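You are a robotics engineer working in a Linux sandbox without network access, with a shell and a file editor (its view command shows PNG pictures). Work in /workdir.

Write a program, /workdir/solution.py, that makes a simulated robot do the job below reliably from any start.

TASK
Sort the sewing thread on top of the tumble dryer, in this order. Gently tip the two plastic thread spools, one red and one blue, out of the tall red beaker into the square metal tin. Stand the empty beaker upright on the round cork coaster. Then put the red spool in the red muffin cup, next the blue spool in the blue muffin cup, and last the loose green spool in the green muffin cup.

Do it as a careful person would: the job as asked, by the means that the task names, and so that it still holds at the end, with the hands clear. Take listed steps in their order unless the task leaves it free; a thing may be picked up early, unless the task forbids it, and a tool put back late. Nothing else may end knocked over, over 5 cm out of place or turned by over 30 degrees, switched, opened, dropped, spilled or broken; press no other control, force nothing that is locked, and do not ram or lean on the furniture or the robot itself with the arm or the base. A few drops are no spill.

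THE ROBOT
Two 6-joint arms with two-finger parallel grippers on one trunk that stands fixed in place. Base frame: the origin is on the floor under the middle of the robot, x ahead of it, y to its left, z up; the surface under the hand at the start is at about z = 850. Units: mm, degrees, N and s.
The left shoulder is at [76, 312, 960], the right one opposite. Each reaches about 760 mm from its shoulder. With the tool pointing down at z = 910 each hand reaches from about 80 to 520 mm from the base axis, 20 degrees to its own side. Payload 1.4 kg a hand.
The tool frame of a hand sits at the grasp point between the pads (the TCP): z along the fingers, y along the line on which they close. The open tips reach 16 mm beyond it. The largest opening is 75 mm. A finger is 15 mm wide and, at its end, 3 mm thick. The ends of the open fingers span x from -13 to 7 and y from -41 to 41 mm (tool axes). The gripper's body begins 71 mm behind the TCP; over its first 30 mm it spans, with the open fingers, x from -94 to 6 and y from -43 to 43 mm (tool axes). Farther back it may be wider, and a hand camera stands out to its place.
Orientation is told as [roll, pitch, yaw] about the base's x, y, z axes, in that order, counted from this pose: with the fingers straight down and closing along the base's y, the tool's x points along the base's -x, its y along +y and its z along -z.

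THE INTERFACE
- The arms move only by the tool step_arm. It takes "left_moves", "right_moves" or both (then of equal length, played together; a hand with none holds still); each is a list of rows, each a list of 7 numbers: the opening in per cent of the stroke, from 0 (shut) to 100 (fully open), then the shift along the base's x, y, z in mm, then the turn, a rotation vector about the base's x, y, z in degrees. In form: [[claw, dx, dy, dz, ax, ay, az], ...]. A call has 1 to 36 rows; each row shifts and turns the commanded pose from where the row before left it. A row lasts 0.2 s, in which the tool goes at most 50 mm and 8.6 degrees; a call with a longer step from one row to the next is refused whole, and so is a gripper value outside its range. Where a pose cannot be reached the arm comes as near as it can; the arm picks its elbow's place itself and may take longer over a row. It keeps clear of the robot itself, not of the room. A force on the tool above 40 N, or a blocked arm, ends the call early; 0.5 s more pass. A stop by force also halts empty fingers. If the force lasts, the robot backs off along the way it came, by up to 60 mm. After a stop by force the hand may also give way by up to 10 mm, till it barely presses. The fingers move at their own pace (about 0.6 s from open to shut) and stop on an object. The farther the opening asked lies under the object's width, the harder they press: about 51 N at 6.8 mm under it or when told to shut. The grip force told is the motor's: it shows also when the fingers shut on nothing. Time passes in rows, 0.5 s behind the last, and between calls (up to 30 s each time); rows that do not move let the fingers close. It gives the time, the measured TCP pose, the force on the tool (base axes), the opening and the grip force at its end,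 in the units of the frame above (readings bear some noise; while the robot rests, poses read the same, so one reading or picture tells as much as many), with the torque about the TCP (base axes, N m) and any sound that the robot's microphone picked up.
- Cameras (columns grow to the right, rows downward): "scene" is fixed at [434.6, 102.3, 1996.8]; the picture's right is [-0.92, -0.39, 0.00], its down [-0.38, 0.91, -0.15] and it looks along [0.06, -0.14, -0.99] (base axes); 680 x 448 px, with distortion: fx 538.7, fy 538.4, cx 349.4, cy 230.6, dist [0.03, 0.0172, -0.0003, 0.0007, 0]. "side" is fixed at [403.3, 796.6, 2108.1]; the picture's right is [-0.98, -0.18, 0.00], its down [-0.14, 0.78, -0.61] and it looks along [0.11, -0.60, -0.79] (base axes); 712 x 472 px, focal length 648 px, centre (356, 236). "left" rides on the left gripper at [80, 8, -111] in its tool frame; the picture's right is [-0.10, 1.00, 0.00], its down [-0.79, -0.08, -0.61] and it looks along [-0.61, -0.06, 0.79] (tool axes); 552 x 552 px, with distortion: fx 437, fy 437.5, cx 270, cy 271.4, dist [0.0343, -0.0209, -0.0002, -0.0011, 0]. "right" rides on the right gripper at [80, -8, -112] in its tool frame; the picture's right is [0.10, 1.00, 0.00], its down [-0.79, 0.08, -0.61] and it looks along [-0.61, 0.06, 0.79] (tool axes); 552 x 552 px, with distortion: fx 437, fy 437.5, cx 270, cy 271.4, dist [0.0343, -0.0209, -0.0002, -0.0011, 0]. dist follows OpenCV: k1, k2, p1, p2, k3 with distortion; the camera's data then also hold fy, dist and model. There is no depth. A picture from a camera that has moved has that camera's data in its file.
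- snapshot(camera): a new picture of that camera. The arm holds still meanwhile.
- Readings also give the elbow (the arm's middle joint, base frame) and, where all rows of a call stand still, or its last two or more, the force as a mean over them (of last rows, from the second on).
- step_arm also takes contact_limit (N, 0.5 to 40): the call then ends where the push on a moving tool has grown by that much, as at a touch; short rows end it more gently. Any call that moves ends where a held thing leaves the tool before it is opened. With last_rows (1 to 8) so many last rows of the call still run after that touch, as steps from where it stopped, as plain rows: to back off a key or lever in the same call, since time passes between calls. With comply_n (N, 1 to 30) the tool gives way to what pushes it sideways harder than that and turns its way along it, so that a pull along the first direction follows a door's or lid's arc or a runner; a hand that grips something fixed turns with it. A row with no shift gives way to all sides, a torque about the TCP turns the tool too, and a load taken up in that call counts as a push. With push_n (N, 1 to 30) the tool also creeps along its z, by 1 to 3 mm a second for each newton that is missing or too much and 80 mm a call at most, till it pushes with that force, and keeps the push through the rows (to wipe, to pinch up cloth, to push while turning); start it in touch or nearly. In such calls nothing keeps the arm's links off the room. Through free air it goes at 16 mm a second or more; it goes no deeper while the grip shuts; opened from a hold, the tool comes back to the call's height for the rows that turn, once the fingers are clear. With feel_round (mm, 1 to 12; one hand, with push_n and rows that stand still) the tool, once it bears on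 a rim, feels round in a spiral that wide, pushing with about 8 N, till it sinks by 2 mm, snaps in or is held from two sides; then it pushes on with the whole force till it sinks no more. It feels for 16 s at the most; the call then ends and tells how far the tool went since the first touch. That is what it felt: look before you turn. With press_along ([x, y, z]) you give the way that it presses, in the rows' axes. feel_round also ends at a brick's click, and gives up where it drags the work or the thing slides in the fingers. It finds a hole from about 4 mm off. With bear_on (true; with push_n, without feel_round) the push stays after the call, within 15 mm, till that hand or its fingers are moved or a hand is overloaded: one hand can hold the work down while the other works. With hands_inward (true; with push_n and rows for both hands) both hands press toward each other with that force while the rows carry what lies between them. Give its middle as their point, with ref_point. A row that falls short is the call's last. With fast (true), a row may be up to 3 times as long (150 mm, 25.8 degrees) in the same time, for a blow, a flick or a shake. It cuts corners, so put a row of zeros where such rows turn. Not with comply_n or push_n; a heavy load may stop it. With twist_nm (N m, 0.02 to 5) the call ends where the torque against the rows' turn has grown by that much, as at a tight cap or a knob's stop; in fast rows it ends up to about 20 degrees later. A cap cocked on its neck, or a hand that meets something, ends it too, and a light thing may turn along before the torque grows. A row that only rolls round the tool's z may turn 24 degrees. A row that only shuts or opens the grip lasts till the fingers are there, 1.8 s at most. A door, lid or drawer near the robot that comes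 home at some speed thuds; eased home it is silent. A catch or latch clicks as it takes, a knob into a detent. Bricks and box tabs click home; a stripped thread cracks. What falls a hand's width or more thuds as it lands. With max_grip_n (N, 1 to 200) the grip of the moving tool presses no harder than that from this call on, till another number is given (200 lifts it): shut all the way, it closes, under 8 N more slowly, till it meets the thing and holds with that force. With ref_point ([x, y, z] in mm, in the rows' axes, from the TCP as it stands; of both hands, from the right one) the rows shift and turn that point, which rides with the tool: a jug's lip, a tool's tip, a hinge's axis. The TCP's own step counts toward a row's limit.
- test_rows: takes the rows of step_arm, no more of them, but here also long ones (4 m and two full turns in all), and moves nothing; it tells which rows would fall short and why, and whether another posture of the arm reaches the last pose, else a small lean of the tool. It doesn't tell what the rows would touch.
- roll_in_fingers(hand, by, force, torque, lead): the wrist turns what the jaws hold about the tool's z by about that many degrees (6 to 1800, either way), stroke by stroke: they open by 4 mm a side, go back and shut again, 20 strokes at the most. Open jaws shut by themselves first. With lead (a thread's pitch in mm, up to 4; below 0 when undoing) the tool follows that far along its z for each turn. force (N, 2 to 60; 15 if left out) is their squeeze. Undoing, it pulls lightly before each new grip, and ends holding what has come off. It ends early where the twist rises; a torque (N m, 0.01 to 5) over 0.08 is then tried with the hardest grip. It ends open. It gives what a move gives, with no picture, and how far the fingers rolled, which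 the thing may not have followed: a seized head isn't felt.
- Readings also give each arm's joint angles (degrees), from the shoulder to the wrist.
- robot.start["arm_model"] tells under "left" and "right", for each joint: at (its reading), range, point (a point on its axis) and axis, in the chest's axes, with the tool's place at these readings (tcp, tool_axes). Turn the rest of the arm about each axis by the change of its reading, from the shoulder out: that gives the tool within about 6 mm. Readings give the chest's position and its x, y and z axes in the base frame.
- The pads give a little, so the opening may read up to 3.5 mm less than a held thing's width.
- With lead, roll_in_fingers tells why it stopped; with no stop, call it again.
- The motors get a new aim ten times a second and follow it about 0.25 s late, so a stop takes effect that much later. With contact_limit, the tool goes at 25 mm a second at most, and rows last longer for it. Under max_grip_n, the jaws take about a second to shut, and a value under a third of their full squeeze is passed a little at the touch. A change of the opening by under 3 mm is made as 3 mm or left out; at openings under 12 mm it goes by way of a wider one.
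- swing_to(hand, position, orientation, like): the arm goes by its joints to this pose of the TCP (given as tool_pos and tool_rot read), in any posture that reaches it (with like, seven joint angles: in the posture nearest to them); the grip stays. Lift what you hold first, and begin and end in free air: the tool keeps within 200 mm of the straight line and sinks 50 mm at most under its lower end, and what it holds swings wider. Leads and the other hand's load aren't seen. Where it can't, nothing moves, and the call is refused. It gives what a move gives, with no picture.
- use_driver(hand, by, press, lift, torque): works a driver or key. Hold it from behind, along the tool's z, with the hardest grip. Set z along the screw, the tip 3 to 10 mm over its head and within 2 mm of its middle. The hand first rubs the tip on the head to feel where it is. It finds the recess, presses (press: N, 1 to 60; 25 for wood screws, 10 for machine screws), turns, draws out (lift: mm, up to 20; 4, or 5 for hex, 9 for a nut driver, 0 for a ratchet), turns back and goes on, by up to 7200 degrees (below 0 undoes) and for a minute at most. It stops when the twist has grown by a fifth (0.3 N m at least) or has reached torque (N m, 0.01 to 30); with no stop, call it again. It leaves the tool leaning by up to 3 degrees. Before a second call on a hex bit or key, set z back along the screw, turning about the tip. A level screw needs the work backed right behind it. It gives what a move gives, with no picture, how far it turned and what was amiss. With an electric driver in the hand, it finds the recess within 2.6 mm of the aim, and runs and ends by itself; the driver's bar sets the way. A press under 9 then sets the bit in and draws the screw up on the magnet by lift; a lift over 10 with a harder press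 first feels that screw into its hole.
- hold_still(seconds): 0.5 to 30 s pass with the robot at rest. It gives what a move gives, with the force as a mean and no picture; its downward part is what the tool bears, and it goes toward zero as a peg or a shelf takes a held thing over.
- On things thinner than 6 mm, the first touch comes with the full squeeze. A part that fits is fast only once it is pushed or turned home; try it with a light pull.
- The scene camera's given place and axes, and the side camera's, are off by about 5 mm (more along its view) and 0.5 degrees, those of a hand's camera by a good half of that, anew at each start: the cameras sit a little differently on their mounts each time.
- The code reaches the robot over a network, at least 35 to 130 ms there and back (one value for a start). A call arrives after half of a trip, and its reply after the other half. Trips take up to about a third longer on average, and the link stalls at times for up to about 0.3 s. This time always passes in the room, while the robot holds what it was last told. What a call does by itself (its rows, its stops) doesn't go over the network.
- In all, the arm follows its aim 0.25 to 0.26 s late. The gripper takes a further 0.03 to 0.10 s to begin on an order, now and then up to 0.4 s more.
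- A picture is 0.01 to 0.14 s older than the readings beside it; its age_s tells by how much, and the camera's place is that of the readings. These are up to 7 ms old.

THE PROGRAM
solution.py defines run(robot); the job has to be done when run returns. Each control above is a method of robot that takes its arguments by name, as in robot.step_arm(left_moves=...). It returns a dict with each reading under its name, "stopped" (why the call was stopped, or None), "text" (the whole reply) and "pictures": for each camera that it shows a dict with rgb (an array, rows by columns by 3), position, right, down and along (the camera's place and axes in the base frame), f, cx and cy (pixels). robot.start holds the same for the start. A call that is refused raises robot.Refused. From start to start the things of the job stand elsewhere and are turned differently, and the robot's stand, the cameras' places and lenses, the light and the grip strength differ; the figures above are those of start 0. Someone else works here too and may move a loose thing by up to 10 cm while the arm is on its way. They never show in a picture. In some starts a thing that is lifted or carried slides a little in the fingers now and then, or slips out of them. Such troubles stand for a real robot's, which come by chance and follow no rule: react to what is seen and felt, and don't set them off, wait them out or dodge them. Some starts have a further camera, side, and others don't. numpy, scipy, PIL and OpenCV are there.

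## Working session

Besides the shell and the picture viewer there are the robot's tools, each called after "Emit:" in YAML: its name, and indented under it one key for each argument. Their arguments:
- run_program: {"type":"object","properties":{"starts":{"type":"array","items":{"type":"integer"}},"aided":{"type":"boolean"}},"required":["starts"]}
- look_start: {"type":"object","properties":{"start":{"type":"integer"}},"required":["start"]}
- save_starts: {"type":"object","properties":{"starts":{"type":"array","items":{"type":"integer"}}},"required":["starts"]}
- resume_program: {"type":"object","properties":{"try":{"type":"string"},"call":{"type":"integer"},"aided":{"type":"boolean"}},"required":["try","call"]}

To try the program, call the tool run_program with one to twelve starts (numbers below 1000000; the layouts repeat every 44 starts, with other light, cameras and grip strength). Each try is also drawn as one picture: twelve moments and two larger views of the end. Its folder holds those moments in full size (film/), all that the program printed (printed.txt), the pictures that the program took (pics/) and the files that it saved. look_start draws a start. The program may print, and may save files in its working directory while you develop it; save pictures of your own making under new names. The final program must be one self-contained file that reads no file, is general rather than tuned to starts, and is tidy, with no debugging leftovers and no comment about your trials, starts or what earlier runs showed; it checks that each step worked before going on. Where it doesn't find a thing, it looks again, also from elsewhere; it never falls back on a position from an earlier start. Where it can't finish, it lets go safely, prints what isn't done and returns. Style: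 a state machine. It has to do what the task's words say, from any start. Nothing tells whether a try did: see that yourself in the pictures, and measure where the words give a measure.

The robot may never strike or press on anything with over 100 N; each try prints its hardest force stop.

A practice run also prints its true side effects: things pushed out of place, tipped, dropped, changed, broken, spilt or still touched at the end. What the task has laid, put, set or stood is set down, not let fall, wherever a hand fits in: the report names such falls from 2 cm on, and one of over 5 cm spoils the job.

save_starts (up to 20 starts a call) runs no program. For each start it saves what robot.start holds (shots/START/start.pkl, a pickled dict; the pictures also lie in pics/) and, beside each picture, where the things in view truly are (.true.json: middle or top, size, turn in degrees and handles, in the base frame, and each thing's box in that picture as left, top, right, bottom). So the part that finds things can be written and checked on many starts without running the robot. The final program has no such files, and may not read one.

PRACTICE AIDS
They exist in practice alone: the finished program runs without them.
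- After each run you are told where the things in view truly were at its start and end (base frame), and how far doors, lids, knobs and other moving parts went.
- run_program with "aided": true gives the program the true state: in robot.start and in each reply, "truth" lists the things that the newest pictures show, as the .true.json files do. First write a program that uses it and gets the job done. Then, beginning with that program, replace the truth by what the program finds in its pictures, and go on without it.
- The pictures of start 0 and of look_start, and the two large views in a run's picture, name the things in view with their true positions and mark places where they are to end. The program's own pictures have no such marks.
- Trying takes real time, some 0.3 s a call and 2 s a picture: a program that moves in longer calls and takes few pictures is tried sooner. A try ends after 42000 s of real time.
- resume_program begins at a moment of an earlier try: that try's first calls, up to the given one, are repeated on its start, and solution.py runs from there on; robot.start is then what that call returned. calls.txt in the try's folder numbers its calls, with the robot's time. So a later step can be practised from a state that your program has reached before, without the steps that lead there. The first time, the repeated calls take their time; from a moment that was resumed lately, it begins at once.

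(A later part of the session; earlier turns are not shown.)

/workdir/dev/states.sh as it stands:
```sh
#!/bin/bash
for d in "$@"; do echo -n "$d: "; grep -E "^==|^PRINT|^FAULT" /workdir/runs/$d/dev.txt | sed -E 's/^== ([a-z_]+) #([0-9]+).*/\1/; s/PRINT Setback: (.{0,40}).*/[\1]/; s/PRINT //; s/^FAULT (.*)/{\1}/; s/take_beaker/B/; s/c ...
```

Emit:
run_program:
  starts: [200,201,202,203,206]
  aided: true

```text
start 200: the program ran to its end; ended at 400 s after 203 calls; force stops 0; side effects: none; picture: runs/018_start200/film.png
truly, at the start (base frame, mm): plastic beaker middle [753.0, 168.0, 915.0], turned -61.0 degrees; square cake tin middle [552.0, 11.0, 875.0], turned -107.0 degrees; coaster middle [603.0, 224.0, 852.0], turned -166.0 degrees; thread spool middle [747.0, 179.0, 875.0], turned -67.0 degrees; silicone muffin cup middle [607.0, -190.0, 866.0], turned 0.0 degrees; thread spool middle [760.0, 156.0, 878.0], turned -66.0 degrees; silicone muffin cup middle [697.0, -190.0, 866.0], turned 0.0 degrees; thread spool middle [544.0, -300.0, 870.0], turned 158.0 degrees; silicone muffin cup middle [820.0, -266.0, 866.0], turned -121.0 degrees; tumble dryer start button middle [444.0, -275.0, 760.0], slid to -0.0 (shut 0.0, open 2.0); tumble dryer power button middle [444.0, -170.0, 760.0], slid to -0.0 (shut 0.0, open 2.0); washing machine soap drawer middle [547.0, -454.0, 770.0], slid to 0.0 (shut 0.0, open 200.0); tumble dryer water tank middle [518.0, 168.0, 768.0], slid to 0.0 (shut 0.0, open 200.0); tumble dryer program dial middle [436.0, -15.0, 776.0], turned to -0.0 degrees (shut 0.0, open 315.0); washing machine program dial middle [456.0, -635.0, 776.0], turned to -0.0 degrees (shut 0.0, open 315.0); gym towel middle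 [690.0, -510.0, 856.0], its own corners [[902.0, -587.0, 853.0], [902.0, -580.0, 859.0], [481.0, -580.0, 859.0], [481.0, -584.0, 853.0]], 52% lying open
truly, at the end (base frame, mm): plastic beaker middle [601.0, 223.0, 920.0], turned -73.0 degrees; square cake tin middle [543.0, 1.0, 875.0], turned -111.0 degrees; coaster middle [603.0, 224.0, 852.0], turned -166.0 degrees; thread spool middle [607.0, -190.0, 873.0], turned 106.0 degrees; silicone muffin cup middle [607.0, -190.0, 866.0], turned 0.0 degrees; thread spool middle [701.0, -188.0, 875.0], turned 70.0 degrees; silicone muffin cup middle [697.0, -190.0, 866.0], turned 0.0 degrees; thread spool middle [829.0, -272.0, 875.0], turned 109.0 degrees; silicone muffin cup middle [825.0, -267.0, 866.0], turned -124.0 degrees; tumble dryer start button middle [444.0, -275.0, 760.0], slid to -0.0 (shut 0.0, open 2.0); tumble dryer power button middle [444.0, -170.0, 760.0], slid to -0.0 (shut 0.0, open 2.0); tumble dryer water tank middle [518.0, 168.0, 768.0], slid to 0.0 (shut 0.0, open 200.0); washing machine soap drawer middle [547.0, -454.0, 770.0], slid to 0.0 (shut 0.0, open 200.0); tumble dryer program dial middle [436.0, -15.0, 776.0], turned to -0.0 degrees (shut 0.0, open 315.0); linen napkin middle [621.0, 521.0, 914.0], its own corners [[463.0, 344.0, 916.0], [786.0, 365.0, 915.0], [772.0, 687.0, 917.0], [449.0, 667.0, 915.0]], 100% lying open
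truly, parts that move: tumble dryer start button slides from 0 (shut) to 2 (open) mm: -0 at the start, -0 to -0 on the way, -0 at the end; tumble dryer power button slides from 0 (shut) to 2 (open) mm: -0 at the start, -0 to -0 on the way, -0 at the end; washing machine soap drawer slides from 0 (shut) to 200 (open) mm: 0 at the start, 0 to 0 on the way, 0 at the end; tumble dryer water tank slides from 0 (shut) to 200 (open) mm: 0 at the start, 0 to 0 on the way, 0 at the end; tumble dryer program dial turns from 0 (shut) to 315 (open) degrees: -0 at the start, -0 to -0 on the way, -0 at the end; washing machine program dial turns from 0 (shut) to 315 (open) degrees: -0 at the start, -0 to -0 on the way, -0 at the end; laundry cabinet right drawer slides from 0 (shut) to 370 (open) mm: 0 at the start, 0 to 0 on the way, 0 at the end; tumble dryer door turns from 0 (shut) to 130 (open) degrees: 0 at the start, 0 to 0 on the way, 0 at the end
Done.
calls 203 robot time 399.5 real 1882 cpu 57

start 201: the program ran to its end; ended at 274 s after 190 calls; force stops 0; side effects: none; picture: runs/018_start201/film.png
truly, at the start (base frame, mm): plastic beaker middle [531.0, 285.0, 915.0], turned -66.0 degrees; square cake tin middle [518.0, 87.0, 875.0], turned 10.0 degrees; coaster middle [420.0, 273.0, 852.0], turned 0.0 degrees; thread spool middle [526.0, 297.0, 875.0], turned -72.0 degrees; silicone muffin cup middle [410.0, -87.0, 866.0], turned 0.0 degrees; thread spool middle [537.0, 272.0, 878.0], turned -71.0 degrees; silicone muffin cup middle [491.0, -81.0, 866.0], turned 97.0 degrees; thread spool middle [423.0, -162.0, 870.0], turned -139.0 degrees; silicone muffin cup middle [561.0, -203.0, 866.0], turned -153.0 degrees; tumble dryer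 start button middle [344.0, -225.0, 760.0], slid to -0.0 (shut 0.0, open 2.0); washing machine soap drawer middle [447.0, -404.0, 770.0], slid to 0.0 (shut 0.0, open 200.0); gym towel middle [590.0, -460.0, 856.0], its own corners [[802.0, -537.0, 853.0], [802.0, -530.0, 859.0], [381.0, -530.0, 859.0], [381.0, -534.0, 853.0]], 52% lying open; linen napkin middle [521.0, 571.0, 914.0], its own corners [[363.0, 394.0, 916.0], [686.0, 415.0, 915.0], [672.0, 737.0, 917.0], [349.0, 717.0, 915.0]], 100% lying open; washing machine program dial middle [356.0, -585.0, 776.0], turned to -0.0 degrees (shut 0.0, open 315.0); laundry cabinet right drawer middle [504.0, 597.0, 778.0], slid to 0.0 (shut 0.0, open 370.0); tumble dryer water tank middle [418.0, 218.0, 768.0], slid to 0.0 (shut 0.0, open 200.0)
truly, at the end (base frame, mm): plastic beaker middle [417.0, 275.0, 920.0], turned -149.0 degrees; square cake tin middle [518.0, 87.0, 875.0], turned 10.0 degrees; coaster middle [420.0, 273.0, 852.0], turned 0.0 degrees; thread spool middle [410.0, -87.0, 873.0], turned 150.0 degrees; silicone muffin cup middle [410.0, -87.0, 866.0], turned 0.0 degrees; thread spool middle [491.0, -81.0, 872.0], turned 148.0 degrees; silicone muffin cup middle [491.0, -81.0, 866.0], turned 97.0 degrees; thread spool middle [562.0, -204.0, 875.0], turned -148.0 degrees; silicone muffin cup middle [561.0, -203.0, 866.0], turned -153.0 degrees; tumble dryer water tank middle [418.0, 218.0, 768.0], slid to 0.0 (shut 0.0, open 200.0); washing machine soap drawer middle [447.0, -404.0, 770.0], slid to 0.0 (shut 0.0, open 200.0); tumble dryer power button middle [344.0, -120.0, 760.0], slid to -0.0 (shut 0.0, open 2.0); tumble dryer program dial middle [336.0, 35.0, 776.0], turned to -0.0 degrees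 (shut 0.0, open 315.0); linen napkin middle [521.0, 571.0, 914.0], its own corners [[363.0, 394.0, 916.0], [686.0, 415.0, 915.0], [672.0, 737.0, 917.0], [349.0, 717.0, 915.0]], 100% lying open; gym towel middle [590.0, -460.0, 856.0], its own corners [[802.0, -537.0, 853.0], [802.0, -530.0, 859.0], [381.0, -530.0, 859.0], [381.0, -534.0, 853.0]], 52% lying open; washing machine program dial middle [356.0, -585.0, 776.0], turned to -0.0 degrees (shut 0.0, open 315.0)
truly, parts that move: tumble dryer start button slides from 0 (shut) to 2 (open) mm: -0 at the start, -0 to -0 on the way, -0 at the end; washing machine soap drawer slides from 0 (shut) to 200 (open) mm: 0 at the start, 0 to 0 on the way, 0 at the end; washing machine program dial turns from 0 (shut) to 315 (open) degrees: -0 at the start, -0 to -0 on the way, -0 at the end; laundry cabinet right drawer slides from 0 (shut) to 370 (open) mm: 0 at the start, 0 to 0 on the way, 0 at the end; tumble dryer water tank slides from 0 (shut) to 200 (open) mm: 0 at the start, 0 to 0 on the way, 0 at the end; tumble dryer program dial turns from 0 (shut) to 315 (open) degrees: -0 at the start, -0 to -0 on the way, -0 at the end; tumble dryer power button slides from 0 (shut) to 2 (open) mm: -0 at the start, -0 to -0 on the way, -0 at the end; tumble dryer door turns from 0 (shut) to 130 (open) degrees: 0 at the start, 0 to 0 on the way, 0 at the end
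Setback: the left arm stopped: stopped in row 11 (left hand): the arm was blocked (hand on something outside); the commanded pose is now the measured one
Setback: the beaker is not in the middle of the coaster
Done.
calls 190 robot time 274.0 real 1143 cpu 23

start 202: the program ran to its end; ended at 353 s after 220 calls; force stops 0; side effects: none; picture: runs/018_start202/film.png
truly, at the start (base frame, mm): plastic beaker middle [738.0, 285.0, 915.0], turned -117.0 degrees; square cake tin middle [779.0, 76.0, 875.0], turned 24.0 degrees; coaster middle [539.0, 273.0, 852.0], turned -86.0 degrees; thread spool middle [744.0, 296.0, 875.0], turned -122.0 degrees; silicone muffin cup middle [598.0, -154.0, 866.0], turned -12.0 degrees; thread spool middle [732.0, 273.0, 878.0], turned -122.0 degrees; silicone muffin cup middle [704.0, -140.0, 866.0], turned 0.0 degrees; thread spool middle [527.0, -194.0, 870.0], turned -173.0 degrees; silicone muffin cup middle [809.0, -195.0, 866.0], turned -154.0 degrees; tumble dryer start button middle [444.0, -225.0, 760.0], slid to -0.0 (shut 0.0, open 2.0); washing machine soap drawer middle [547.0, -404.0, 770.0], slid to 0.0 (shut 0.0, open 200.0); tumble dryer power button middle [444.0, -120.0, 760.0], slid to -0.0 (shut 0.0, open 2.0); tumble dryer water tank middle [518.0, 218.0, 768.0], slid to 0.0 (shut 0.0, open 200.0); washing machine program dial middle [456.0, -585.0, 776.0], turned to -0.0 degrees (shut 0.0, open 315.0); tumble dryer program dial middle [436.0, 35.0, 776.0], turned to -0.0 degrees (shut 0.0, open 315.0); gym towel middle [690.0, -460.0, 856.0], its own corners [[902.0, -537.0, 853.0], [902.0, -530.0, 859.0], [481.0, -530.0, 859.0], [481.0, -534.0, 853.0]], 52% lying open
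truly, at the end (base frame, mm): plastic beaker middle [528.0, 273.0, 920.0], turned -163.0 degrees; square cake tin middle [777.0, 73.0, 875.0], turned 24.0 degrees; coaster middle [539.0, 273.0, 852.0], turned -86.0 degrees; thread spool middle [595.0, -155.0, 875.0], turned -174.0 degrees; silicone muffin cup middle [598.0, -154.0, 866.0], turned -12.0 degrees; thread spool middle [704.0, -140.0, 873.0], turned 149.0 degrees; silicone muffin cup middle [704.0, -140.0, 866.0], turned 0.0 degrees; thread spool middle [815.0, -192.0, 875.0], turned 161.0 degrees; silicone muffin cup middle [809.0, -195.0, 866.0], turned -154.0 degrees; tumble dryer start button middle [444.0, -225.0, 760.0], slid to -0.0 (shut 0.0, open 2.0); tumble dryer water tank middle [518.0, 218.0, 768.0], slid to 0.0 (shut 0.0, open 200.0); tumble dryer power button middle [444.0, -120.0, 760.0], slid to -0.0 (shut 0.0, open 2.0); washing machine soap drawer middle [547.0, -404.0, 770.0], slid to 0.0 (shut 0.0, open 200.0); tumble dryer program dial middle [436.0, 35.0, 776.0], turned to -0.0 degrees (shut 0.0, open 315.0); washing machine program dial middle [456.0, -585.0, 776.0], turned to -0.0 degrees (shut 0.0, open 315.0)
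truly, parts that move: tumble dryer start button slides from 0 (shut) to 2 (open) mm: -0 at the start, -0 to -0 on the way, -0 at the end; washing machine soap drawer slides from 0 (shut) to 200 (open) mm: 0 at the start, 0 to 0 on the way, 0 at the end; tumble dryer power button slides from 0 (shut) to 2 (open) mm: -0 at the start, -0 to -0 on the way, -0 at the end; tumble dryer water tank slides from 0 (shut) to 200 (open) mm: 0 at the start, 0 to 0 on the way, 0 at the end; washing machine program dial turns from 0 (shut) to 315 (open) degrees: -0 at the start, -0 to -0 on the way, -0 at the end; tumble dryer program dial turns from 0 (shut) to 315 (open) degrees: -0 at the start, -0 to -0 on the way, -0 at the end; laundry cabinet right drawer slides from 0 (shut) to 370 (open) mm: 0 at the start, 0 to 0 on the way, 0 at the end; iron heat dial turns from 0 (shut) to 270 (open) degrees: 0 at the start, 0 to 0 on the way, 0 at the end
Setback: the beaker is not in the middle of the coaster
Done.
calls 220 robot time 352.0 real 1509 cpu 33

start 203: the program ran to its end; ended at 329 s after 204 calls; force stops 0; side effects: none; picture: runs/018_start203/film.png
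truly, at the start (base frame, mm): plastic beaker middle [674.0, 279.0, 915.0], turned 112.0 degrees; square cake tin middle [561.0, 35.0, 875.0], turned -82.0 degrees; coaster middle [499.0, 246.0, 852.0], turned -49.0 degrees; thread spool middle [679.0, 267.0, 875.0], turned 120.0 degrees; silicone muffin cup middle [509.0, -132.0, 866.0], turned -13.0 degrees; thread spool middle [668.0, 292.0, 877.0], turned 119.0 degrees; silicone muffin cup middle [622.0, -140.0, 866.0], turned 0.0 degrees; thread spool middle [471.0, -211.0, 870.0], turned 135.0 degrees; silicone muffin cup middle [798.0, -223.0, 866.0], turned -120.0 degrees; tumble dryer start button middle [394.0, -225.0, 760.0], slid to -0.0 (shut 0.0, open 2.0); washing machine soap drawer middle [497.0, -404.0, 770.0], slid to 0.0 (shut 0.0, open 200.0); tumble dryer water tank middle [468.0, 218.0, 768.0], slid to 0.0 (shut 0.0, open 200.0); gym towel middle [640.0, -460.0, 856.0], its own corners [[852.0, -537.0, 853.0], [852.0, -530.0, 859.0], [431.0, -530.0, 859.0], [431.0, -534.0, 853.0]], 52% lying open; tumble dryer program dial middle [386.0, 35.0, 776.0], turned to -0.0 degrees (shut 0.0, open 315.0); washing machine program dial middle [406.0, -585.0, 776.0], turned to -0.0 degrees (shut 0.0, open 315.0); linen napkin middle [571.0, 571.0, 914.0], its own corners [[413.0, 394.0, 916.0], [736.0, 415.0, 915.0], [722.0, 737.0, 917.0], [399.0, 717.0, 915.0]], 100% lying open
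truly, at the end (base frame, mm): plastic beaker middle [500.0, 246.0, 920.0], turned 92.0 degrees; square cake tin middle [554.0, 48.0, 875.0], turned -84.0 degrees; coaster middle [499.0, 246.0, 852.0], turned -49.0 degrees; thread spool middle [509.0, -133.0, 875.0], turned -14.0 degrees; silicone muffin cup middle [509.0, -132.0, 866.0], turned -13.0 degrees; thread spool middle [624.0, -137.0, 878.0], turned -87.0 degrees; silicone muffin cup middle [622.0, -140.0, 866.0], turned 0.0 degrees; thread spool middle [795.0, -218.0, 875.0], turned 63.0 degrees; silicone muffin cup middle [798.0, -223.0, 866.0], turned -121.0 degrees; tumble dryer start button middle [394.0, -225.0, 760.0], slid to -0.0 (shut 0.0, open 2.0); tumble dryer water tank middle [468.0, 218.0, 768.0], slid to 0.0 (shut 0.0, open 200.0); tumble dryer power button middle [394.0, -120.0, 760.0], slid to -0.0 (shut 0.0, open 2.0); washing machine soap drawer middle [497.0, -404.0, 770.0], slid to 0.0 (shut 0.0, open 200.0); tumble dryer program dial middle [386.0, 35.0, 776.0], turned to -0.0 degrees (shut 0.0, open 315.0); washing machine program dial middle [406.0, -585.0, 776.0], turned to -0.0 degrees (shut 0.0, open 315.0); linen napkin middle [571.0, 571.0, 914.0], its own corners [[413.0, 394.0, 916.0], [736.0, 415.0, 915.0], [722.0, 737.0, 917.0], [399.0, 717.0, 915.0]], 100% lying open
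truly, parts that move: tumble dryer start button slides from 0 (shut) to 2 (open) mm: -0 at the start, -0 to -0 on the way, -0 at the end; washing machine soap drawer slides from 0 (shut) to 200 (open) mm: 0 at the start, 0 to 0 on the way, 0 at the end; tumble dryer water tank slides from 0 (shut) to 200 (open) mm: 0 at the start, 0 to 0 on the way, 0 at the end; tumble dryer program dial turns from 0 (shut) to 315 (open) degrees: -0 at the start, -0 to -0 on the way, -0 at the end; washing machine program dial turns from 0 (shut) to 315 (open) degrees: -0 at the start, -0 to -0 on the way, -0 at the end; tumble dryer power button slides from 0 (shut) to 2 (open) mm: -0 at the start, -0 to -0 on the way, -0 at the end; laundry cabinet right drawer slides from 0 (shut) to 370 (open) mm: 0 at the start, 0 to 0 on the way, 0 at the end; iron heat dial turns from 0 (shut) to 270 (open) degrees: 0 at the start, 0 to 0 on the way, 0 at the end
Setback: the beaker is not in the middle of the coaster
Setback: something is in the way of the grip on the blue spool
Done.
calls 204 robot time 328.7 real 1417 cpu 28

start 206: the program ran to its end; ended at 279 s after 159 calls; force stops 0; side effects: none; picture: runs/018_start206/film.png
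truly, at the start (base frame, mm): plastic beaker middle [585.0, 233.0, 915.0], turned -86.0 degrees; square cake tin middle [623.0, 1.0, 875.0], turned 175.0 degrees; coaster middle [401.0, 159.0, 852.0], turned -153.0 degrees; thread spool middle [584.0, 246.0, 875.0], turned -91.0 degrees; silicone muffin cup middle [435.0, -219.0, 866.0], turned 61.0 degrees; thread spool middle [586.0, 219.0, 878.0], turned -91.0 degrees; silicone muffin cup middle [595.0, -194.0, 866.0], turned -108.0 degrees; thread spool middle [361.0, -188.0, 870.0], turned 96.0 degrees; silicone muffin cup middle [686.0, -249.0, 866.0], turned 76.0 degrees; tumble dryer start button middle [344.0, -275.0, 760.0], slid to -0.0 (shut 0.0, open 2.0); tumble dryer power button middle [344.0, -170.0, 760.0], slid to -0.0 (shut 0.0, open 2.0); washing machine soap drawer middle [447.0, -454.0, 770.0], slid to 0.0 (shut 0.0, open 200.0); linen napkin middle [521.0, 521.0, 914.0], its own corners [[363.0, 344.0, 916.0], [686.0, 365.0, 915.0], [672.0, 687.0, 917.0], [349.0, 667.0, 915.0]], 100% lying open; laundry cabinet right drawer middle [504.0, 547.0, 778.0], slid to 0.0 (shut 0.0, open 370.0); gym towel middle [590.0, -510.0, 856.0], its own corners [[802.0, -587.0, 853.0], [802.0, -580.0, 859.0], [381.0, -580.0, 859.0], [381.0, -584.0, 853.0]], 52% lying open; tumble dryer program dial middle [336.0, -15.0, 776.0], turned to -0.0 degrees (shut 0.0, open 315.0)
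truly, at the end (base frame, mm): plastic beaker middle [395.0, 161.0, 920.0], turned -146.0 degrees; square cake tin middle [623.0, 1.0, 875.0], turned 175.0 degrees; coaster middle [401.0, 159.0, 852.0], turned -153.0 degrees; thread spool middle [435.0, -219.0, 872.0], turned 99.0 degrees; silicone muffin cup middle [435.0, -219.0, 866.0], turned 61.0 degrees; thread spool middle [595.0, -194.0, 872.0], turned -42.0 degrees; silicone muffin cup middle [595.0, -194.0, 866.0], turned -108.0 degrees; thread spool middle [687.0, -249.0, 875.0], turned 35.0 degrees; silicone muffin cup middle [686.0, -249.0, 866.0], turned 76.0 degrees; tumble dryer power button middle [344.0, -170.0, 760.0], slid to -0.0 (shut 0.0, open 2.0); tumble dryer water tank middle [418.0, 168.0, 768.0], slid to 0.0 (shut 0.0, open 200.0); linen napkin middle [521.0, 521.0, 914.0], its own corners [[363.0, 344.0, 916.0], [686.0, 365.0, 915.0], [672.0, 687.0, 917.0], [349.0, 667.0, 915.0]], 100% lying open; washing machine soap drawer middle [447.0, -454.0, 770.0], slid to 0.0 (shut 0.0, open 200.0); tumble dryer program dial middle [336.0, -15.0, 776.0], turned to -0.0 degrees (shut 0.0, open 315.0); gym towel middle [590.0, -510.0, 856.0], its own corners [[802.0, -587.0, 853.0], [802.0, -580.0, 859.0], [381.0, -580.0, 859.0], [381.0, -584.0, 853.0]], 52% lying open; washing machine program dial middle [356.0, -635.0, 776.0], turned to -0.0 degrees (shut 0.0, open 315.0)
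truly, parts that move: tumble dryer start button slides from 0 (shut) to 2 (open) mm: -0 at the start, -0 to -0 on the way, -0 at the end; tumble dryer power button slides from 0 (shut) to 2 (open) mm: -0 at the start, -0 to -0 on the way, -0 at the end; washing machine soap drawer slides from 0 (shut) to 200 (open) mm: 0 at the start, 0 to 0 on the way, 0 at the end; laundry cabinet right drawer slides from 0 (shut) to 370 (open) mm: 0 at the start, 0 to 0 on the way, 0 at the end; tumble dryer program dial turns from 0 (shut) to 315 (open) degrees: -0 at the start, -0 to -0 on the way, -0 at the end; tumble dryer water tank slides from 0 (shut) to 200 (open) mm: 0 at the start, 0 to 0 on the way, 0 at the end; washing machine program dial turns from 0 (shut) to 315 (open) degrees: -0 at the start, -0 to -0 on the way, -0 at the end; iron heat dial turns from 0 (shut) to 270 (open) degrees: 0 at the start, 0 to 0 on the way, 0 at the end
Done.
calls 159 robot time 278.6 real 1139 cpu 24
```

```bash
cd /workdir && dev/states.sh $(cd runs; ls -d 018_*); for s in 201 202 203; do echo "--- $s"; awk '/^== stand_beaker/{f=1} /^== take_spool/{if(f)exit} f' runs/018_start$s/dev.txt | cut -c1-170 | head -24; done
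```

```text
018_start200: B{early tin [ 57. -20.]}PkPkPkS{early coaster [-35. -77.]}tFtp{early red cup [-69. -29.]}ctFtp{early blue cup [ -4. -40.]}ct{early green spool [37. 21.]}pc.Done.
018_start201: B{early beaker [ 29. -79.]}[the left arm stopped: stopped in row 11 ]!B{early tin [-81.   1.]}PkS{early coaster [ 71. -13.]}[the beaker is not in the middle of the c]!BStpctFtp{early blue cup [ 11. -43.]}ct{early green spool [ 39. -10.]}pc.Done.
018_start202: DBPkS{early coaster [ 69. -26.]}[the beaker is not in the middle of the c]!BStp{early red cup [ 19. -45.]}ctFtp{early blue cup [  6. -79.]}ct{early green spool [ 37. -47.]}p{early green cup [-25.  87.]}cR.Done.
018_start203: B{early beaker [ 64. -50.]}{early tin [-39.  10.]}PkS{early coaster [ 49. -11.]}[the beaker is not in the middle of the c]!BStpctFt[something is in the way of the grip on t]!tp{early blue cup [ 61. -18.]}ct{early green spool [ 32. -36.]}pc.Done.
018_start206: B{early beaker [-44. -48.]}{early tin [51. 47.]}PkStp{early red cup [-11. -48.]}ctFtp{early blue cup [-42. -47.]}ct{early green spool [49. 53.]}p{early green cup [-19. -92.]}c.Done.
--- 201
== stand_beaker #49 t=81.9
FAULT early coaster [ 71. -13.]
      true beaker [487 262 926] yaw -153.0 tilt 1
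  #51 left: tin+3[521  87   9]  
  #52 scene: rc bc gc tin rs bsS gs  
  #53 side: rc bc gc tin rs bsS gs  
      true beaker [487 262 930] yaw -152.0 tilt 1
      true beaker [488 260 920] yaw -153.0 tilt 1
  #55 in(2) [482.5 259.9 910.9] head -5 pitch 26 lean -1 gap None room 12.0 merit 20.0 miss [-0.7  1.  -0.8]
      true beaker [496 263 915] yaw -151.0 tilt 0
  #59 left: tin  
  #61 left: bea+7[492 264   0] rc bc gc tin rs+3[522  39 100] coa+72[421 273   0] jump [-1.1  0.1  2.8] 
PRINT Setback: the beaker is not in the middle of the coaster
== recover #61 t=97.1
  #66 scene: bea+4[496 263   0] rc bc gc coa tin rs bsS gs  
  #67 side: bea rc bc gc coa tin rs bsS gs  
  #68 left: bea rc bc gc coa tin rs bs+7[463  34  67]  
  #69 right: bea rc bc gc tin gs  
== take_beaker #69 t=101.2
  #71 left: bea coa tin bs  
  #73 left: bea coa tin bs jump [-1.2 -1.1  1.5] 
  #75 left: coa tin jump [ 1.7  0.7 -2.1] 
  #76 scene: bea rc bc gc tin rs bs gs  
  #80 in(4) [496.  262.8 911. ] head -5 pitch 24 lean 0 gap 75 room 16.3 merit 4.2 miss [-0.7 -1.5 -0.7]
--- 202
== stand_beaker #51 t=93.7
FAULT early coaster [ 69. -26.]
      true beaker [594 248 928] yaw -152.0 tilt 2
  #53 left:  hold [ 1.5 -1.  -7.3  0.3  0.5 -0.1]
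  #54 scene: rc bc gc tin rs bs+7[497 -14 110] gs  
  #55 side: rc bc gc tin rs bs+3[496 -11 112] gs  
      true beaker [603 248 929] yaw -152.0 tilt 1
      true beaker [606 248 932] yaw -152.0 tilt 0
      true beaker [603 248 920] yaw -152.0 tilt 0
  #58 in(3) [600.8 248.7 912. ] head -5 pitch 24 lean -0 gap None room 12.0 merit 20.0 miss [-1.4 -0.2 -0.9]
      true beaker [617 248 915] yaw -157.0 tilt 0
  #62 left: tin coa+75[539 274   0]  
  #64 left: bea+3[611 251   0] gc coa tin bs gs jump [-1.5  1.1  1.6] 
PRINT Setback: the beaker is not in the middle of the coaster
== recover #64 t=111.4
  #69 scene: bea+5[616 251   0] rc bc gc coa tin rs bs gs  
  #70 side: bea rc bc gc coa tin bs gs  
  #71 left: bea gc coa tin bs gs  
  #72 right: bea rc bc gc coa tin gs  
== take_beaker #72 t=115.2
  #74 left: bea coa tin jump [1.1 0.9 2.1] 
  #76 left: coa tin jump [ 2.2 -0.9 -2. ] 
  #77 scene: bea rc bc gc coa tin rs bs gs  
  #80 in(3) [616.9 250.3 911. ] head 5 pitch 22 lean 0 gap 75 room 17.0 merit 4.5 miss [-0.9  0.1 -0.3]
--- 203
== stand_beaker #36 t=67.5
FAULT early coaster [ 49. -11.]
      true beaker [548 237 931] yaw 96.0 tilt 1
  #38 left: tin+3[562  32   8]  
  #39 scene: rc bc gc tin rs bs gs  
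  #40 side: rc bc gc tin rs bs+3[555 -43 109] gs  
      true beaker [545 234 926] yaw 96.0 tilt 1
      true beaker [548 234 920] yaw 96.0 tilt 1
  #44 in(4) [547.1 232.7 920.5] head -8 pitch 26 lean 0 gap None room 12.0 merit 20.0 miss [0.4 1.  0.3]
      true beaker [560 231 918] yaw 93.0 tilt 7
  #48 left: bea+7[555 232   0] tin jump [-3.8 -0.1  1.8] 
  #50 left: bea rc gc tin rsS gs coa+47[499 244   0]  
PRINT Setback: the beaker is not in the middle of the coaster
== recover #50 t=86.9
  #55 scene: bea+5[559 232   0] rc bc gc coa tin rs+4[559  19   0]S bs gs  
  #56 side: bea rc bc gc coa tin rsS bs gs  
  #57 left: bea rc gc coa+3[500 243   0] tin rs+3[560  17   0]S  
  #58 right: rc bc gc coa tin gs  
== take_beaker #58 t=91.3
  #60 left: coa tin jump [1.8 0.3 1.5] 
  #62 left: bea coa tin rsS  
  #64 left: coa tin  
  #65 scene: bea+8[563 228   0] rc bc gc coa tin rsS bs gs  
  #69 in(4) [563.2 227.7 911. ] head -8 pitch 22 lean 0 gap 75 room 19.2 merit 5.0 miss [-1.1  0.3 -0.8]
```

```bash
cd /workdir && sed -n 1,22p runs/018_start201/dev.txt | cut -c1-170; sed -n '/    def ascent/,/    def relief/p' src/p6_planner.py
```

```text
  #5 scene: bea rc bc gc coa tin gs  
  #6 side: bea rc bc gc coa tin gs  
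  #7 left: bea gc tin jump [ 0.8 -0.8 -3.8] 
  #8 right: rc+3[412 -85   0] bc+3[492 -79   0] gc+3[ 562 -200    0] tin gs+3[ 425 -160    0] jump [ 3.3 -0.7  5.1] 
== take_beaker #8 t=9.5
  #10 left: bea coa tin  
  #12 left: bea coa tin jump [ 1.3 -1.1 -1.7] 
FAULT early beaker [ 29. -79.]
      true beaker [535 288 916] yaw -63.0 tilt 3
      true spool [529 301 877] yaw -68.0 tilt 3
      true spool [541 277 878] yaw -68.0 tilt 6
  #14 STOP stopped in row 11 (left hand): the arm was blocked (hand on something outside); the commanded pose is now the measured one
PRINT Setback: the left arm stopped: stopped in row 11 (left hand): the arm was blocked (hand on something outside); the commanded pose is now the measured one
== recover #14 t=21.4
      true beaker [520 307 915] yaw -107.0 tilt 0
      true spool [524 319 875] yaw -113.0 tilt 0
      true spool [516 293 877] yaw -113.0 tilt 4
  #20 scene: rc bc gc coa tin gs bea+109[522 307   0]  
  #21 side: bea rc bc gc coa tin gs  
  #22 left: bea rc bc gc coa tin  
  #23 right: bea rc bc gc tin gs  
== take_beaker #23 t=28.0
    def ascent(self, arm, joints, balls):
        """Ever higher postures above a first one, as far as the way up is clear, and the room at each."""
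        chain, rooms = [joints], [self.room(arm, joints[None], balls)[0]]
        for rise in (25.0, 25.0, 30.0, 40.0, 50.0, 60.0):
            upright, possible = self.scene.joints(arm.hand, shift(rise * UP) @ self.scene.tool(arm.hand, chain[-1]))
            reared = np.clip(chain[-1] + rise / 6 * RAISE, np.minimum(JOINT_LOW, joints), np.maximum(JOINT_HIGH, joints))
            higher = upright if possible and upright[2] > EASY_ELBOW else reared
            room = self.room(arm, dense([chain[-1], higher], 1.0), balls)
            if room.min() < min(rooms[0] - 2.0, 6.0):
                break
            chain.append(higher)
            rooms.append(room[-1])
        return chain, np.array(rooms)

    def route(self, arm, goal, gap=None):
        """The shortest clear path to a goal among those that rise first and sink last, or None."""
        balls = arm.balls(gap)
        (up, up_rooms), (down, down_rooms) = self.ascent(arm, arm.joints, balls), self.ascent(arm, goal, balls)
        for i, j in sorted(np.ndindex(len(up), len(down)), key=sum):
            path = dense([up[i], down[j]], 1.2)
            tool = origin(tool_pose(arm.hand, path))
            need = np.minimum(up_rooms[i] + 0.25 * norm(tool - tool[0]), down_rooms[j] + 0.25 * norm(tool - tool[-1]))
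            if (self.room(arm, path, balls) >= np.minimum(need - 1.0, 20.0)).all():
                return up[1:i + 1] + down[j::-1]
        return None

    def way_out(self, arm, offsets, skip=()):
        """Joint angles at the first of some offsets of the tool to which the way is as clear as any."""
        joints, possible = self.scene.joints(arm.hand, shift(np.array(offsets)) @ arm.pose)
        reared = np.clip(arm.joints + np.outer(np.arange(2.0, 31.0), RAISE), np.minimum(JOINT_LOW, arm.joints),
                         np.maximum(JOINT_HIGH, arm.joints))
        gone = norm(origin(self.scene.tool(arm.hand, reared) - arm.pose))
        goals = [*joints[possible], reared[np.abs(gone - norm(offsets[0])).argmin()]]
        rooms = [self.room(arm, dense([arm.joints, goal], 0.5), arm.balls(), skip).clip(None, 5.0) for goal in goals]
        scores = [room.min() + room[len(room) // 3:].min() - 0.3 * rank for rank, room in enumerate(rooms)]
        return goals[np.argmax(scores - 0.8 * strain(np.array(goals)))]

    def moves(self, arm, poses, merit, balls, need, entries=None, sequel=(), skip=(), enough=10.0, gap=None):
        """Yields the poses that can be had, best first.

        Each comes with the first clear way in among entries(pose), which are chains of offsets,
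        and with the joint angles for the offsets of the sequel, which has to be clear as well.
        """
        joints, reachable = self.scene.joints(arm.hand, poses)
        lined_up = ramp(norm(norm(poses[:, :3, :3] - arm.pose[:3, :3])), 0.14, 0.07)
        merit = merit - 1.5 * strain(joints) - 0.01 * norm(joints - arm.joints) + 2.0 * lined_up
        order = np.flatnonzero(reachable)
        order = order[np.argsort(-merit[order])]
        waiting = []
        for first in range(0, len(order), BATCH):
            batch = order[first:first + BATCH]
            batch = batch[self.room(arm, joints[batch], balls[::-7], skip) >= need]
            room = self.room(arm, joints[batch], balls, skip)
            waiting += [(merit[i] + min(r, enough), i, r) for i, r in zip(batch, room) if r >= need]
            waiting.sort()
            rivals = merit[order[first + BATCH]] + enough if first + BATCH < len(order) else -np.inf
            while waiting and waiting[-1][0] >= rivals:
                worth, index, clearance = waiting.pop()
                for entry in entries(poses[index]) if entries else [[0 * UP]]:
                    way, possible = self.scene.joints(arm.hand, shift(np.array([*entry, 0 * UP, *sequel])) @ poses[index])
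                    possible &= way[:, 2] > min(joints[index, 2] - 2, EASY_ELBOW)
                    if possible.all() and self.room(arm, dense(way), balls, skip).min() >= min(clearance - 1, need + 2):
                        yield Move(poses[index], joints[index], way[:len(entry)], way[len(entry) + 1:], clearance, worth, gap)
                        break

    def sight_room(self, cameras, target):
        """How far the lines from a target to some cameras keep from whatever else might hide it."""
        rays = target + unit(cameras - target)[:, None] * np.arange(25.0, 140.0, 4.0)[:, None]
        aimed_at = [thing for thing in self.scene.things if thing.located and thing is not self.scene.tin
                    and norm(self.scene.spot(thing) - target[:2]) < 10]
        return self.room_at(rays, 0.0, aimed_at).min(-1)

    def lookout(self, arm, move, thing):
        """Joint angles at or somewhat behind a move's entry from which the hand's camera sees a spool."""
        if thing.kind != "spool":
            return move.way[0]
        entry, target = self.scene.tool(arm.hand, move.way[0]), origin(self.scene.pose(thing))
        poses = entry @ shift(0.0, 0.0, np.arange(0.0, -101.0, -20.0))
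        joints, possible = self.scene.joints(arm.hand, poses)
        clear = self.room(arm, joints, arm.balls(move.gap)) > min(move.room, 3.0)
        usable = np.cumprod(possible & clear & (joints[:, 2] > EASY_ELBOW))
        view = self.sight_room(origin(poses @ self.scene.eye(arm.hand)), target).clip(None, 11.0)
        return joints[np.argmax(usable * (view + 20 - 0.3 * np.arange(len(poses))))]

    def viewpoints(self, arm, target, distance, avoid=()):
        """Places from which the hand's camera has a target in the free upper half of its picture."""
        heading, pitch, roll, away = grid(np.arange(-45, 46, 15), np.arange(40, 91, 8), [-35, 0, 35],
                                          distance * np.array([0.85, 1.0, 1.2, 1.5, 1.9]))
        eye = self.scene.eye(arm.hand)
        turned = aim(bearing(arm.hand, target) + heading, pitch, roll)
        sight = moved(turned, eye[:3, :3].T[2:] - 0.22 * eye[:3, :3].T[1:2])[:, 0]
        cameras = target - unit(sight) * away[:, None]
        poses = shift(cameras - origin(turned @ eye)) @ turned
        steep = np.degrees(np.arcsin(-unit(sight)[:, 2]))
        merit = (0.25 * np.minimum(steep, 55) - 12 * np.abs(np.log(away / distance)) - 0.02 * np.abs(roll)
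                 + 0.6 * np.minimum(self.sight_room(cameras, target), 18))
        for earlier in avoid:
            merit -= 20 * ramp(norm(cameras - earlier), 130.0, 30.0)
        return self.moves(arm, poses, merit, arm.balls(), 25.0)

    def beaker_grips(self, arm):
        """Side grips on the beaker's lower half, as level as the camera beneath the hand allows."""
        foot = origin(self.scene.pose(self.scene.beaker))
        heading, pitch, height = grid(np.arange(-45, 46, 5), [22, 24, 26, 29], [52, 56, 60, 64])
        poses = shift(foot + height[:, None] * UP) @ aim(bearing(arm.hand, foot) + heading, pitch)
        palm = distance_to("beaker", moved(shift(-foot) @ poses, PALM)).min(-1)
        merit = 2 * np.minimum(palm, 5.0) - 0.4 * pitch - 0.25 * height - 0.05 * np.abs(heading)
        return self.moves(arm, poses, merit, hand_balls(STROKE), 3.0, skip=[self.scene.beaker], enough=16.0,
                          gap=STROKE, entries=lambda pose: [np.outer([-62, -30], unit(pose[:3, 2] * [1, 1, k])) for k in (0.5, 1)])

    def beaker_stands(self, arm, foot):
        """Poses that stand the held beaker with its foot at a point; it leans a little if the hand needs the room."""
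        facing = np.degrees(np.arctan2(*inverse(arm.hold)[1::-1, 2]))
        heading, lean = grid(np.arange(-60.0, 61.0, 5.0), [0.0, 2.0, 4.0, 7.0, 10.0])
        poses = (shift(foot + np.outer(BEAKER_FOOT * np.sin(np.radians(lean)), UP)) @ turn(2, bearing(arm.hand, foot) + heading)
                 @ turn(1, lean) @ turn(2, -facing) @ inverse(arm.hold))
        can_leave = self.scene.joints(arm.hand, shift(-LEAVE * unit(poses[:, :3, 2] * [1, 1, 0.5])) @ poses)[1]
        return self.moves(arm, poses, 6.0 * can_leave - 0.05 * np.abs(heading) - 1.5 * lean, arm.balls(touch=12.0), 0.0,
                          enough=14.0, entries=lambda pose: [[11 * UP]])

    def relief(self, margin):
```

```bash
cd /workdir && cat dev/ed.py && sed -n 1,56p src/p6_planner.py && sed -n '/    def relief/,/    def tin_shift/p' src/p6_planner.py
```

```text
import glob
def sub(part,old,new,count=1):
    f=glob.glob(f'/workdir/src/p{part}*.py')[0]; s=open(f).read()
    assert s.count(old)>=1,(part,old[:60]); assert count!=1 or s.count(old)==1,('many',old[:60])
    open(f,'w').write(s.replace(old,new))
def between(part,a,b,new):
    f=glob.glob(f'/workdir/src/p{part}*.py')[0]; s=open(f).read()
    assert s.count(a)==1,(a,s.count(a)); i=s.index(a); j=s.index(b,i+len(a)) if b else len(s)
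    open(f,'w').write(s[:i]+new+s[j:])


# ----------------------------------------------------------------------------------------------
# Planning: clear paths, viewpoints, grips, the pour and places to set things down
# ----------------------------------------------------------------------------------------------

AMPLE, BATCH = 30.0, 400
COUNTER_HEIGHT = 66.0
# Heights are known best, so room above a floor counts several times; a lying spool rolls aside.
FLOOR_EASE, SHOVE = 4.0, 6.0
GRIP_DEPTH, RELEASE, LEAVE, PRESS, RAKE_STROKE = 6.0, 6.0, 68.0, 2.5, 28.0
RUN_OUT, RUN_WORTH, SLIDING_TILT = 150.0, 0.25, 112.0
HOME = np.array([285.0, 300.0, TOP + 200.0])
RAISE = np.array([0.0, -1.0, 0.0, 1.0, 0.0, 0.0])
Move = namedtuple("Move", "pose joints way sequel room merit gap")


class Planner:
    """Chooses among many candidate poses by reach, clearance and merit."""

    def __init__(self, scene):
        self.scene = scene
        self.outlooks = {}

    def room_at(self, points, radii, skip=()):
        """Distance of balls from the top, the counter beside it and the things, up to AMPLE."""
        height = points[..., 2] - TOP - radii
        counter = outside(self.scene.counter_edge - points[..., 1], points[..., 2] - TOP - COUNTER_HEIGHT)
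        room = np.minimum(np.minimum(FLOOR_EASE * height, counter - radii), AMPLE)
        radii = np.broadcast_to(radii, room.shape)
        for thing in self.scene.things:
            if thing.located and thing not in skip:
                pose = self.scene.pose(thing)
                corners = moved(pose, SKETCH[thing.kind])
                gaps = np.maximum(corners.min(0) - points, points - corners.max(0))
                near = np.maximum(np.maximum(gaps[..., 0], gaps[..., 1]), gaps[..., 2]) < np.maximum(room, 0) + radii
                local = moved(inverse(pose), points[near])
                distance = distance_to(thing.kind, local) - radii[near]
                if thing is self.scene.tin:
                    distance = np.minimum(distance, np.maximum(FLOOR_EASE * (height[near] - TIN_WALL), beyond_tin_wall(local)))
                elif thing.kind == "spool" and thing.lying:
                    shoved = distance_to("spool", np.abs(local) + [0.0, SHOVE, 0.0]) - radii[near]
                    distance = np.maximum(distance, np.minimum(0.3 * shoved, shoved))
                room[near] = np.minimum(room[near], distance)
        return room

    def room(self, arm, joints, balls, skip=()):
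        """Least clearance of the hand, its load and the forearm at each set of joint angles."""
        hand = moved(self.scene.tool(arm.hand, joints), balls[:, :3])
        _, elbow, forearm, wrist, _ = map(origin, arm_frames(arm.hand, joints))
        links = np.stack([(elbow + forearm) / 2, (elbow + 3 * forearm) / 4, forearm, wrist], -2)
        radii = np.r_[balls[:, 3], np.full(4, 48.0)]
        points = np.concatenate([hand, links], -2)
        other_hand = norm(points - (HOME + [-30.0, 10.0, 60.0]) * [1, -SIDE[arm.hand], 1]) - radii - 140.0
        return np.minimum(self.room_at(points, radii, skip), other_hand).min(-1)

    def relief(self, margin):
        """Heights of everything on the top, grown by a margin, in cells of 2 mm."""
        x, y = np.meshgrid(np.arange(0.0, 1200.0, 2.0), np.arange(-700.0, 700.0, 2.0), indexing="ij")
        heights = np.where(y > self.scene.counter_edge - margin, COUNTER_HEIGHT, 0.0)
        for thing in self.scene.things:
            if thing.located:
                pose = self.scene.pose(thing)
                corners = moved(pose, SKETCH[thing.kind])
                if thing is self.scene.tin:
                    beyond = beyond_tin_wall(moved(inverse(pose), np.stack([x, y, 0 * x], -1)))
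                    heights = np.maximum(heights, (beyond < 0) * TIN_WALL)
                    covered = np.abs(beyond + TIN_WALL / 2) < margin + TIN_WALL / 2
                else:
                    covered = np.hypot(x - pose[0, 3], y - pose[1, 3]) < norm(corners[:, :2] - pose[:2, 3]).max() + margin
                heights = np.maximum(heights, covered * (corners[:, 2].max() - TOP))
        return TOP + heights + margin

    def pours(self, arm, tilts, sides):
        """Yields joint paths that roll the held beaker to a side, through the tilts, with its lip low over the tin."""
        relief, balls, tin = self.relief(7.0), arm.balls(), self.scene.pose(self.scene.tin)
        big = balls[balls[:, 3] > 0]
        points = np.vstack([balls[::2, :3], (big[:, None, :3] + 0.7 * big[:, None, 3:] * CUBE).reshape(-1, 3)])

        def lowered(turned, lip, spot):
            """Tool poses with the lip over the spot and as low as there is room for, and the lip's height."""
            poses = shift(spot - np.einsum("...ij,...j->...i", turned[..., :3, :3], lip)) @ turned
            placed = moved(poses, points)
            cells = ((placed[..., :2] + [1.0, 701.0]) / 2).astype(int).clip(0, np.array(relief.shape) - 1)
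            rise = (relief[cells[..., 0], cells[..., 1]] - placed[..., 2]).max(-1)
            return shift(rise[..., None] * UP) @ poses, rise

        heading, pitch, way = grid(bearing(arm.hand, origin(tin)) + np.arange(-72, 73, 8), np.arange(-5, 41, 5), sides)
        rolls = np.arange(0.0, 181.0, 2.0)
        reached = np.maximum.accumulate(tilt(aim(0.0, pitch[:, None], way[:, None] * rolls) @ arm.hold), 1)
        rolls = way[:, None] * np.array([np.interp(tilts, row, rolls) for row in reached])
        turned = aim(heading[:, None], pitch[:, None], rolls)[reached[:, -1] > tilts[-1]]
        beaker = turned[:, -1] @ arm.hold
        lips = moved(arm.hold, BEAKER_HEIGHT * UP - BEAKER_MOUTH * unit(beaker[:, 2, :3] * [1, 1, 0]))
        which, across, down = grid(np.arange(len(turned)), np.arange(-56, 57, 14), np.arange(-56, 57, 14))
        spots = moved(tin, np.c_[across, down, 0 * across])
        fan = moved(turn(2, [-25, 0, 25]), unit(beaker[which, :3, 2] * [1, 1, 0]) @ tin[:3, :3])[..., :2]
        run = ((TIN_HALF - np.sign(fan) * np.c_[across, down]) / (np.abs(fan) + 1e-6)).min(-1).clip(None, RUN_OUT).mean(0)
        ends = spots + 60 * unit(beaker[which, :3, 2] * [1, 1, 0])
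        reach = norm(ends[:, :2] - arm_foot("right")[:2])
        hopeful = run > 0.6 * RUN_OUT
        which, spots, run, reach = which[hopeful], spots[hopeful], run[hopeful], reach[hopeful]
        poses, last = lowered(turned[which, -1], lips[which], spots)
        early = lowered(turned[which, np.searchsorted(tilts, SLIDING_TILT)], lips[which], spots)[1]
        joints, reachable = self.scene.joints(arm.hand, poses)
        merit = (RUN_WORTH * run - 0.4 * np.maximum(early, last) - 0.1 * last - 0.15 * np.maximum(reach - 570, 0)
                 - 0.03 * np.abs(joints[:, 4] - 90) - 4 * ramp(joints[:, 2], 55.0, 30.0))
        for i in np.argsort(-merit)[reachable[np.argsort(-merit)]][:300]:
            poses, rise = lowered(turned[which[i]], lips[which[i]], spots[i])
            spare = np.maximum.accumulate((rise + 15 * ramp(tilts, 100, 60))[::-1])[::-1] - rise
            joints, reachable = self.scene.joints(arm.hand, shift(spare[:, None] * UP) @ poses)
            if reachable.all() and joints[:, 2].min() > EASY_ELBOW:
                yield joints

    def tin_shift(self, reach):
```

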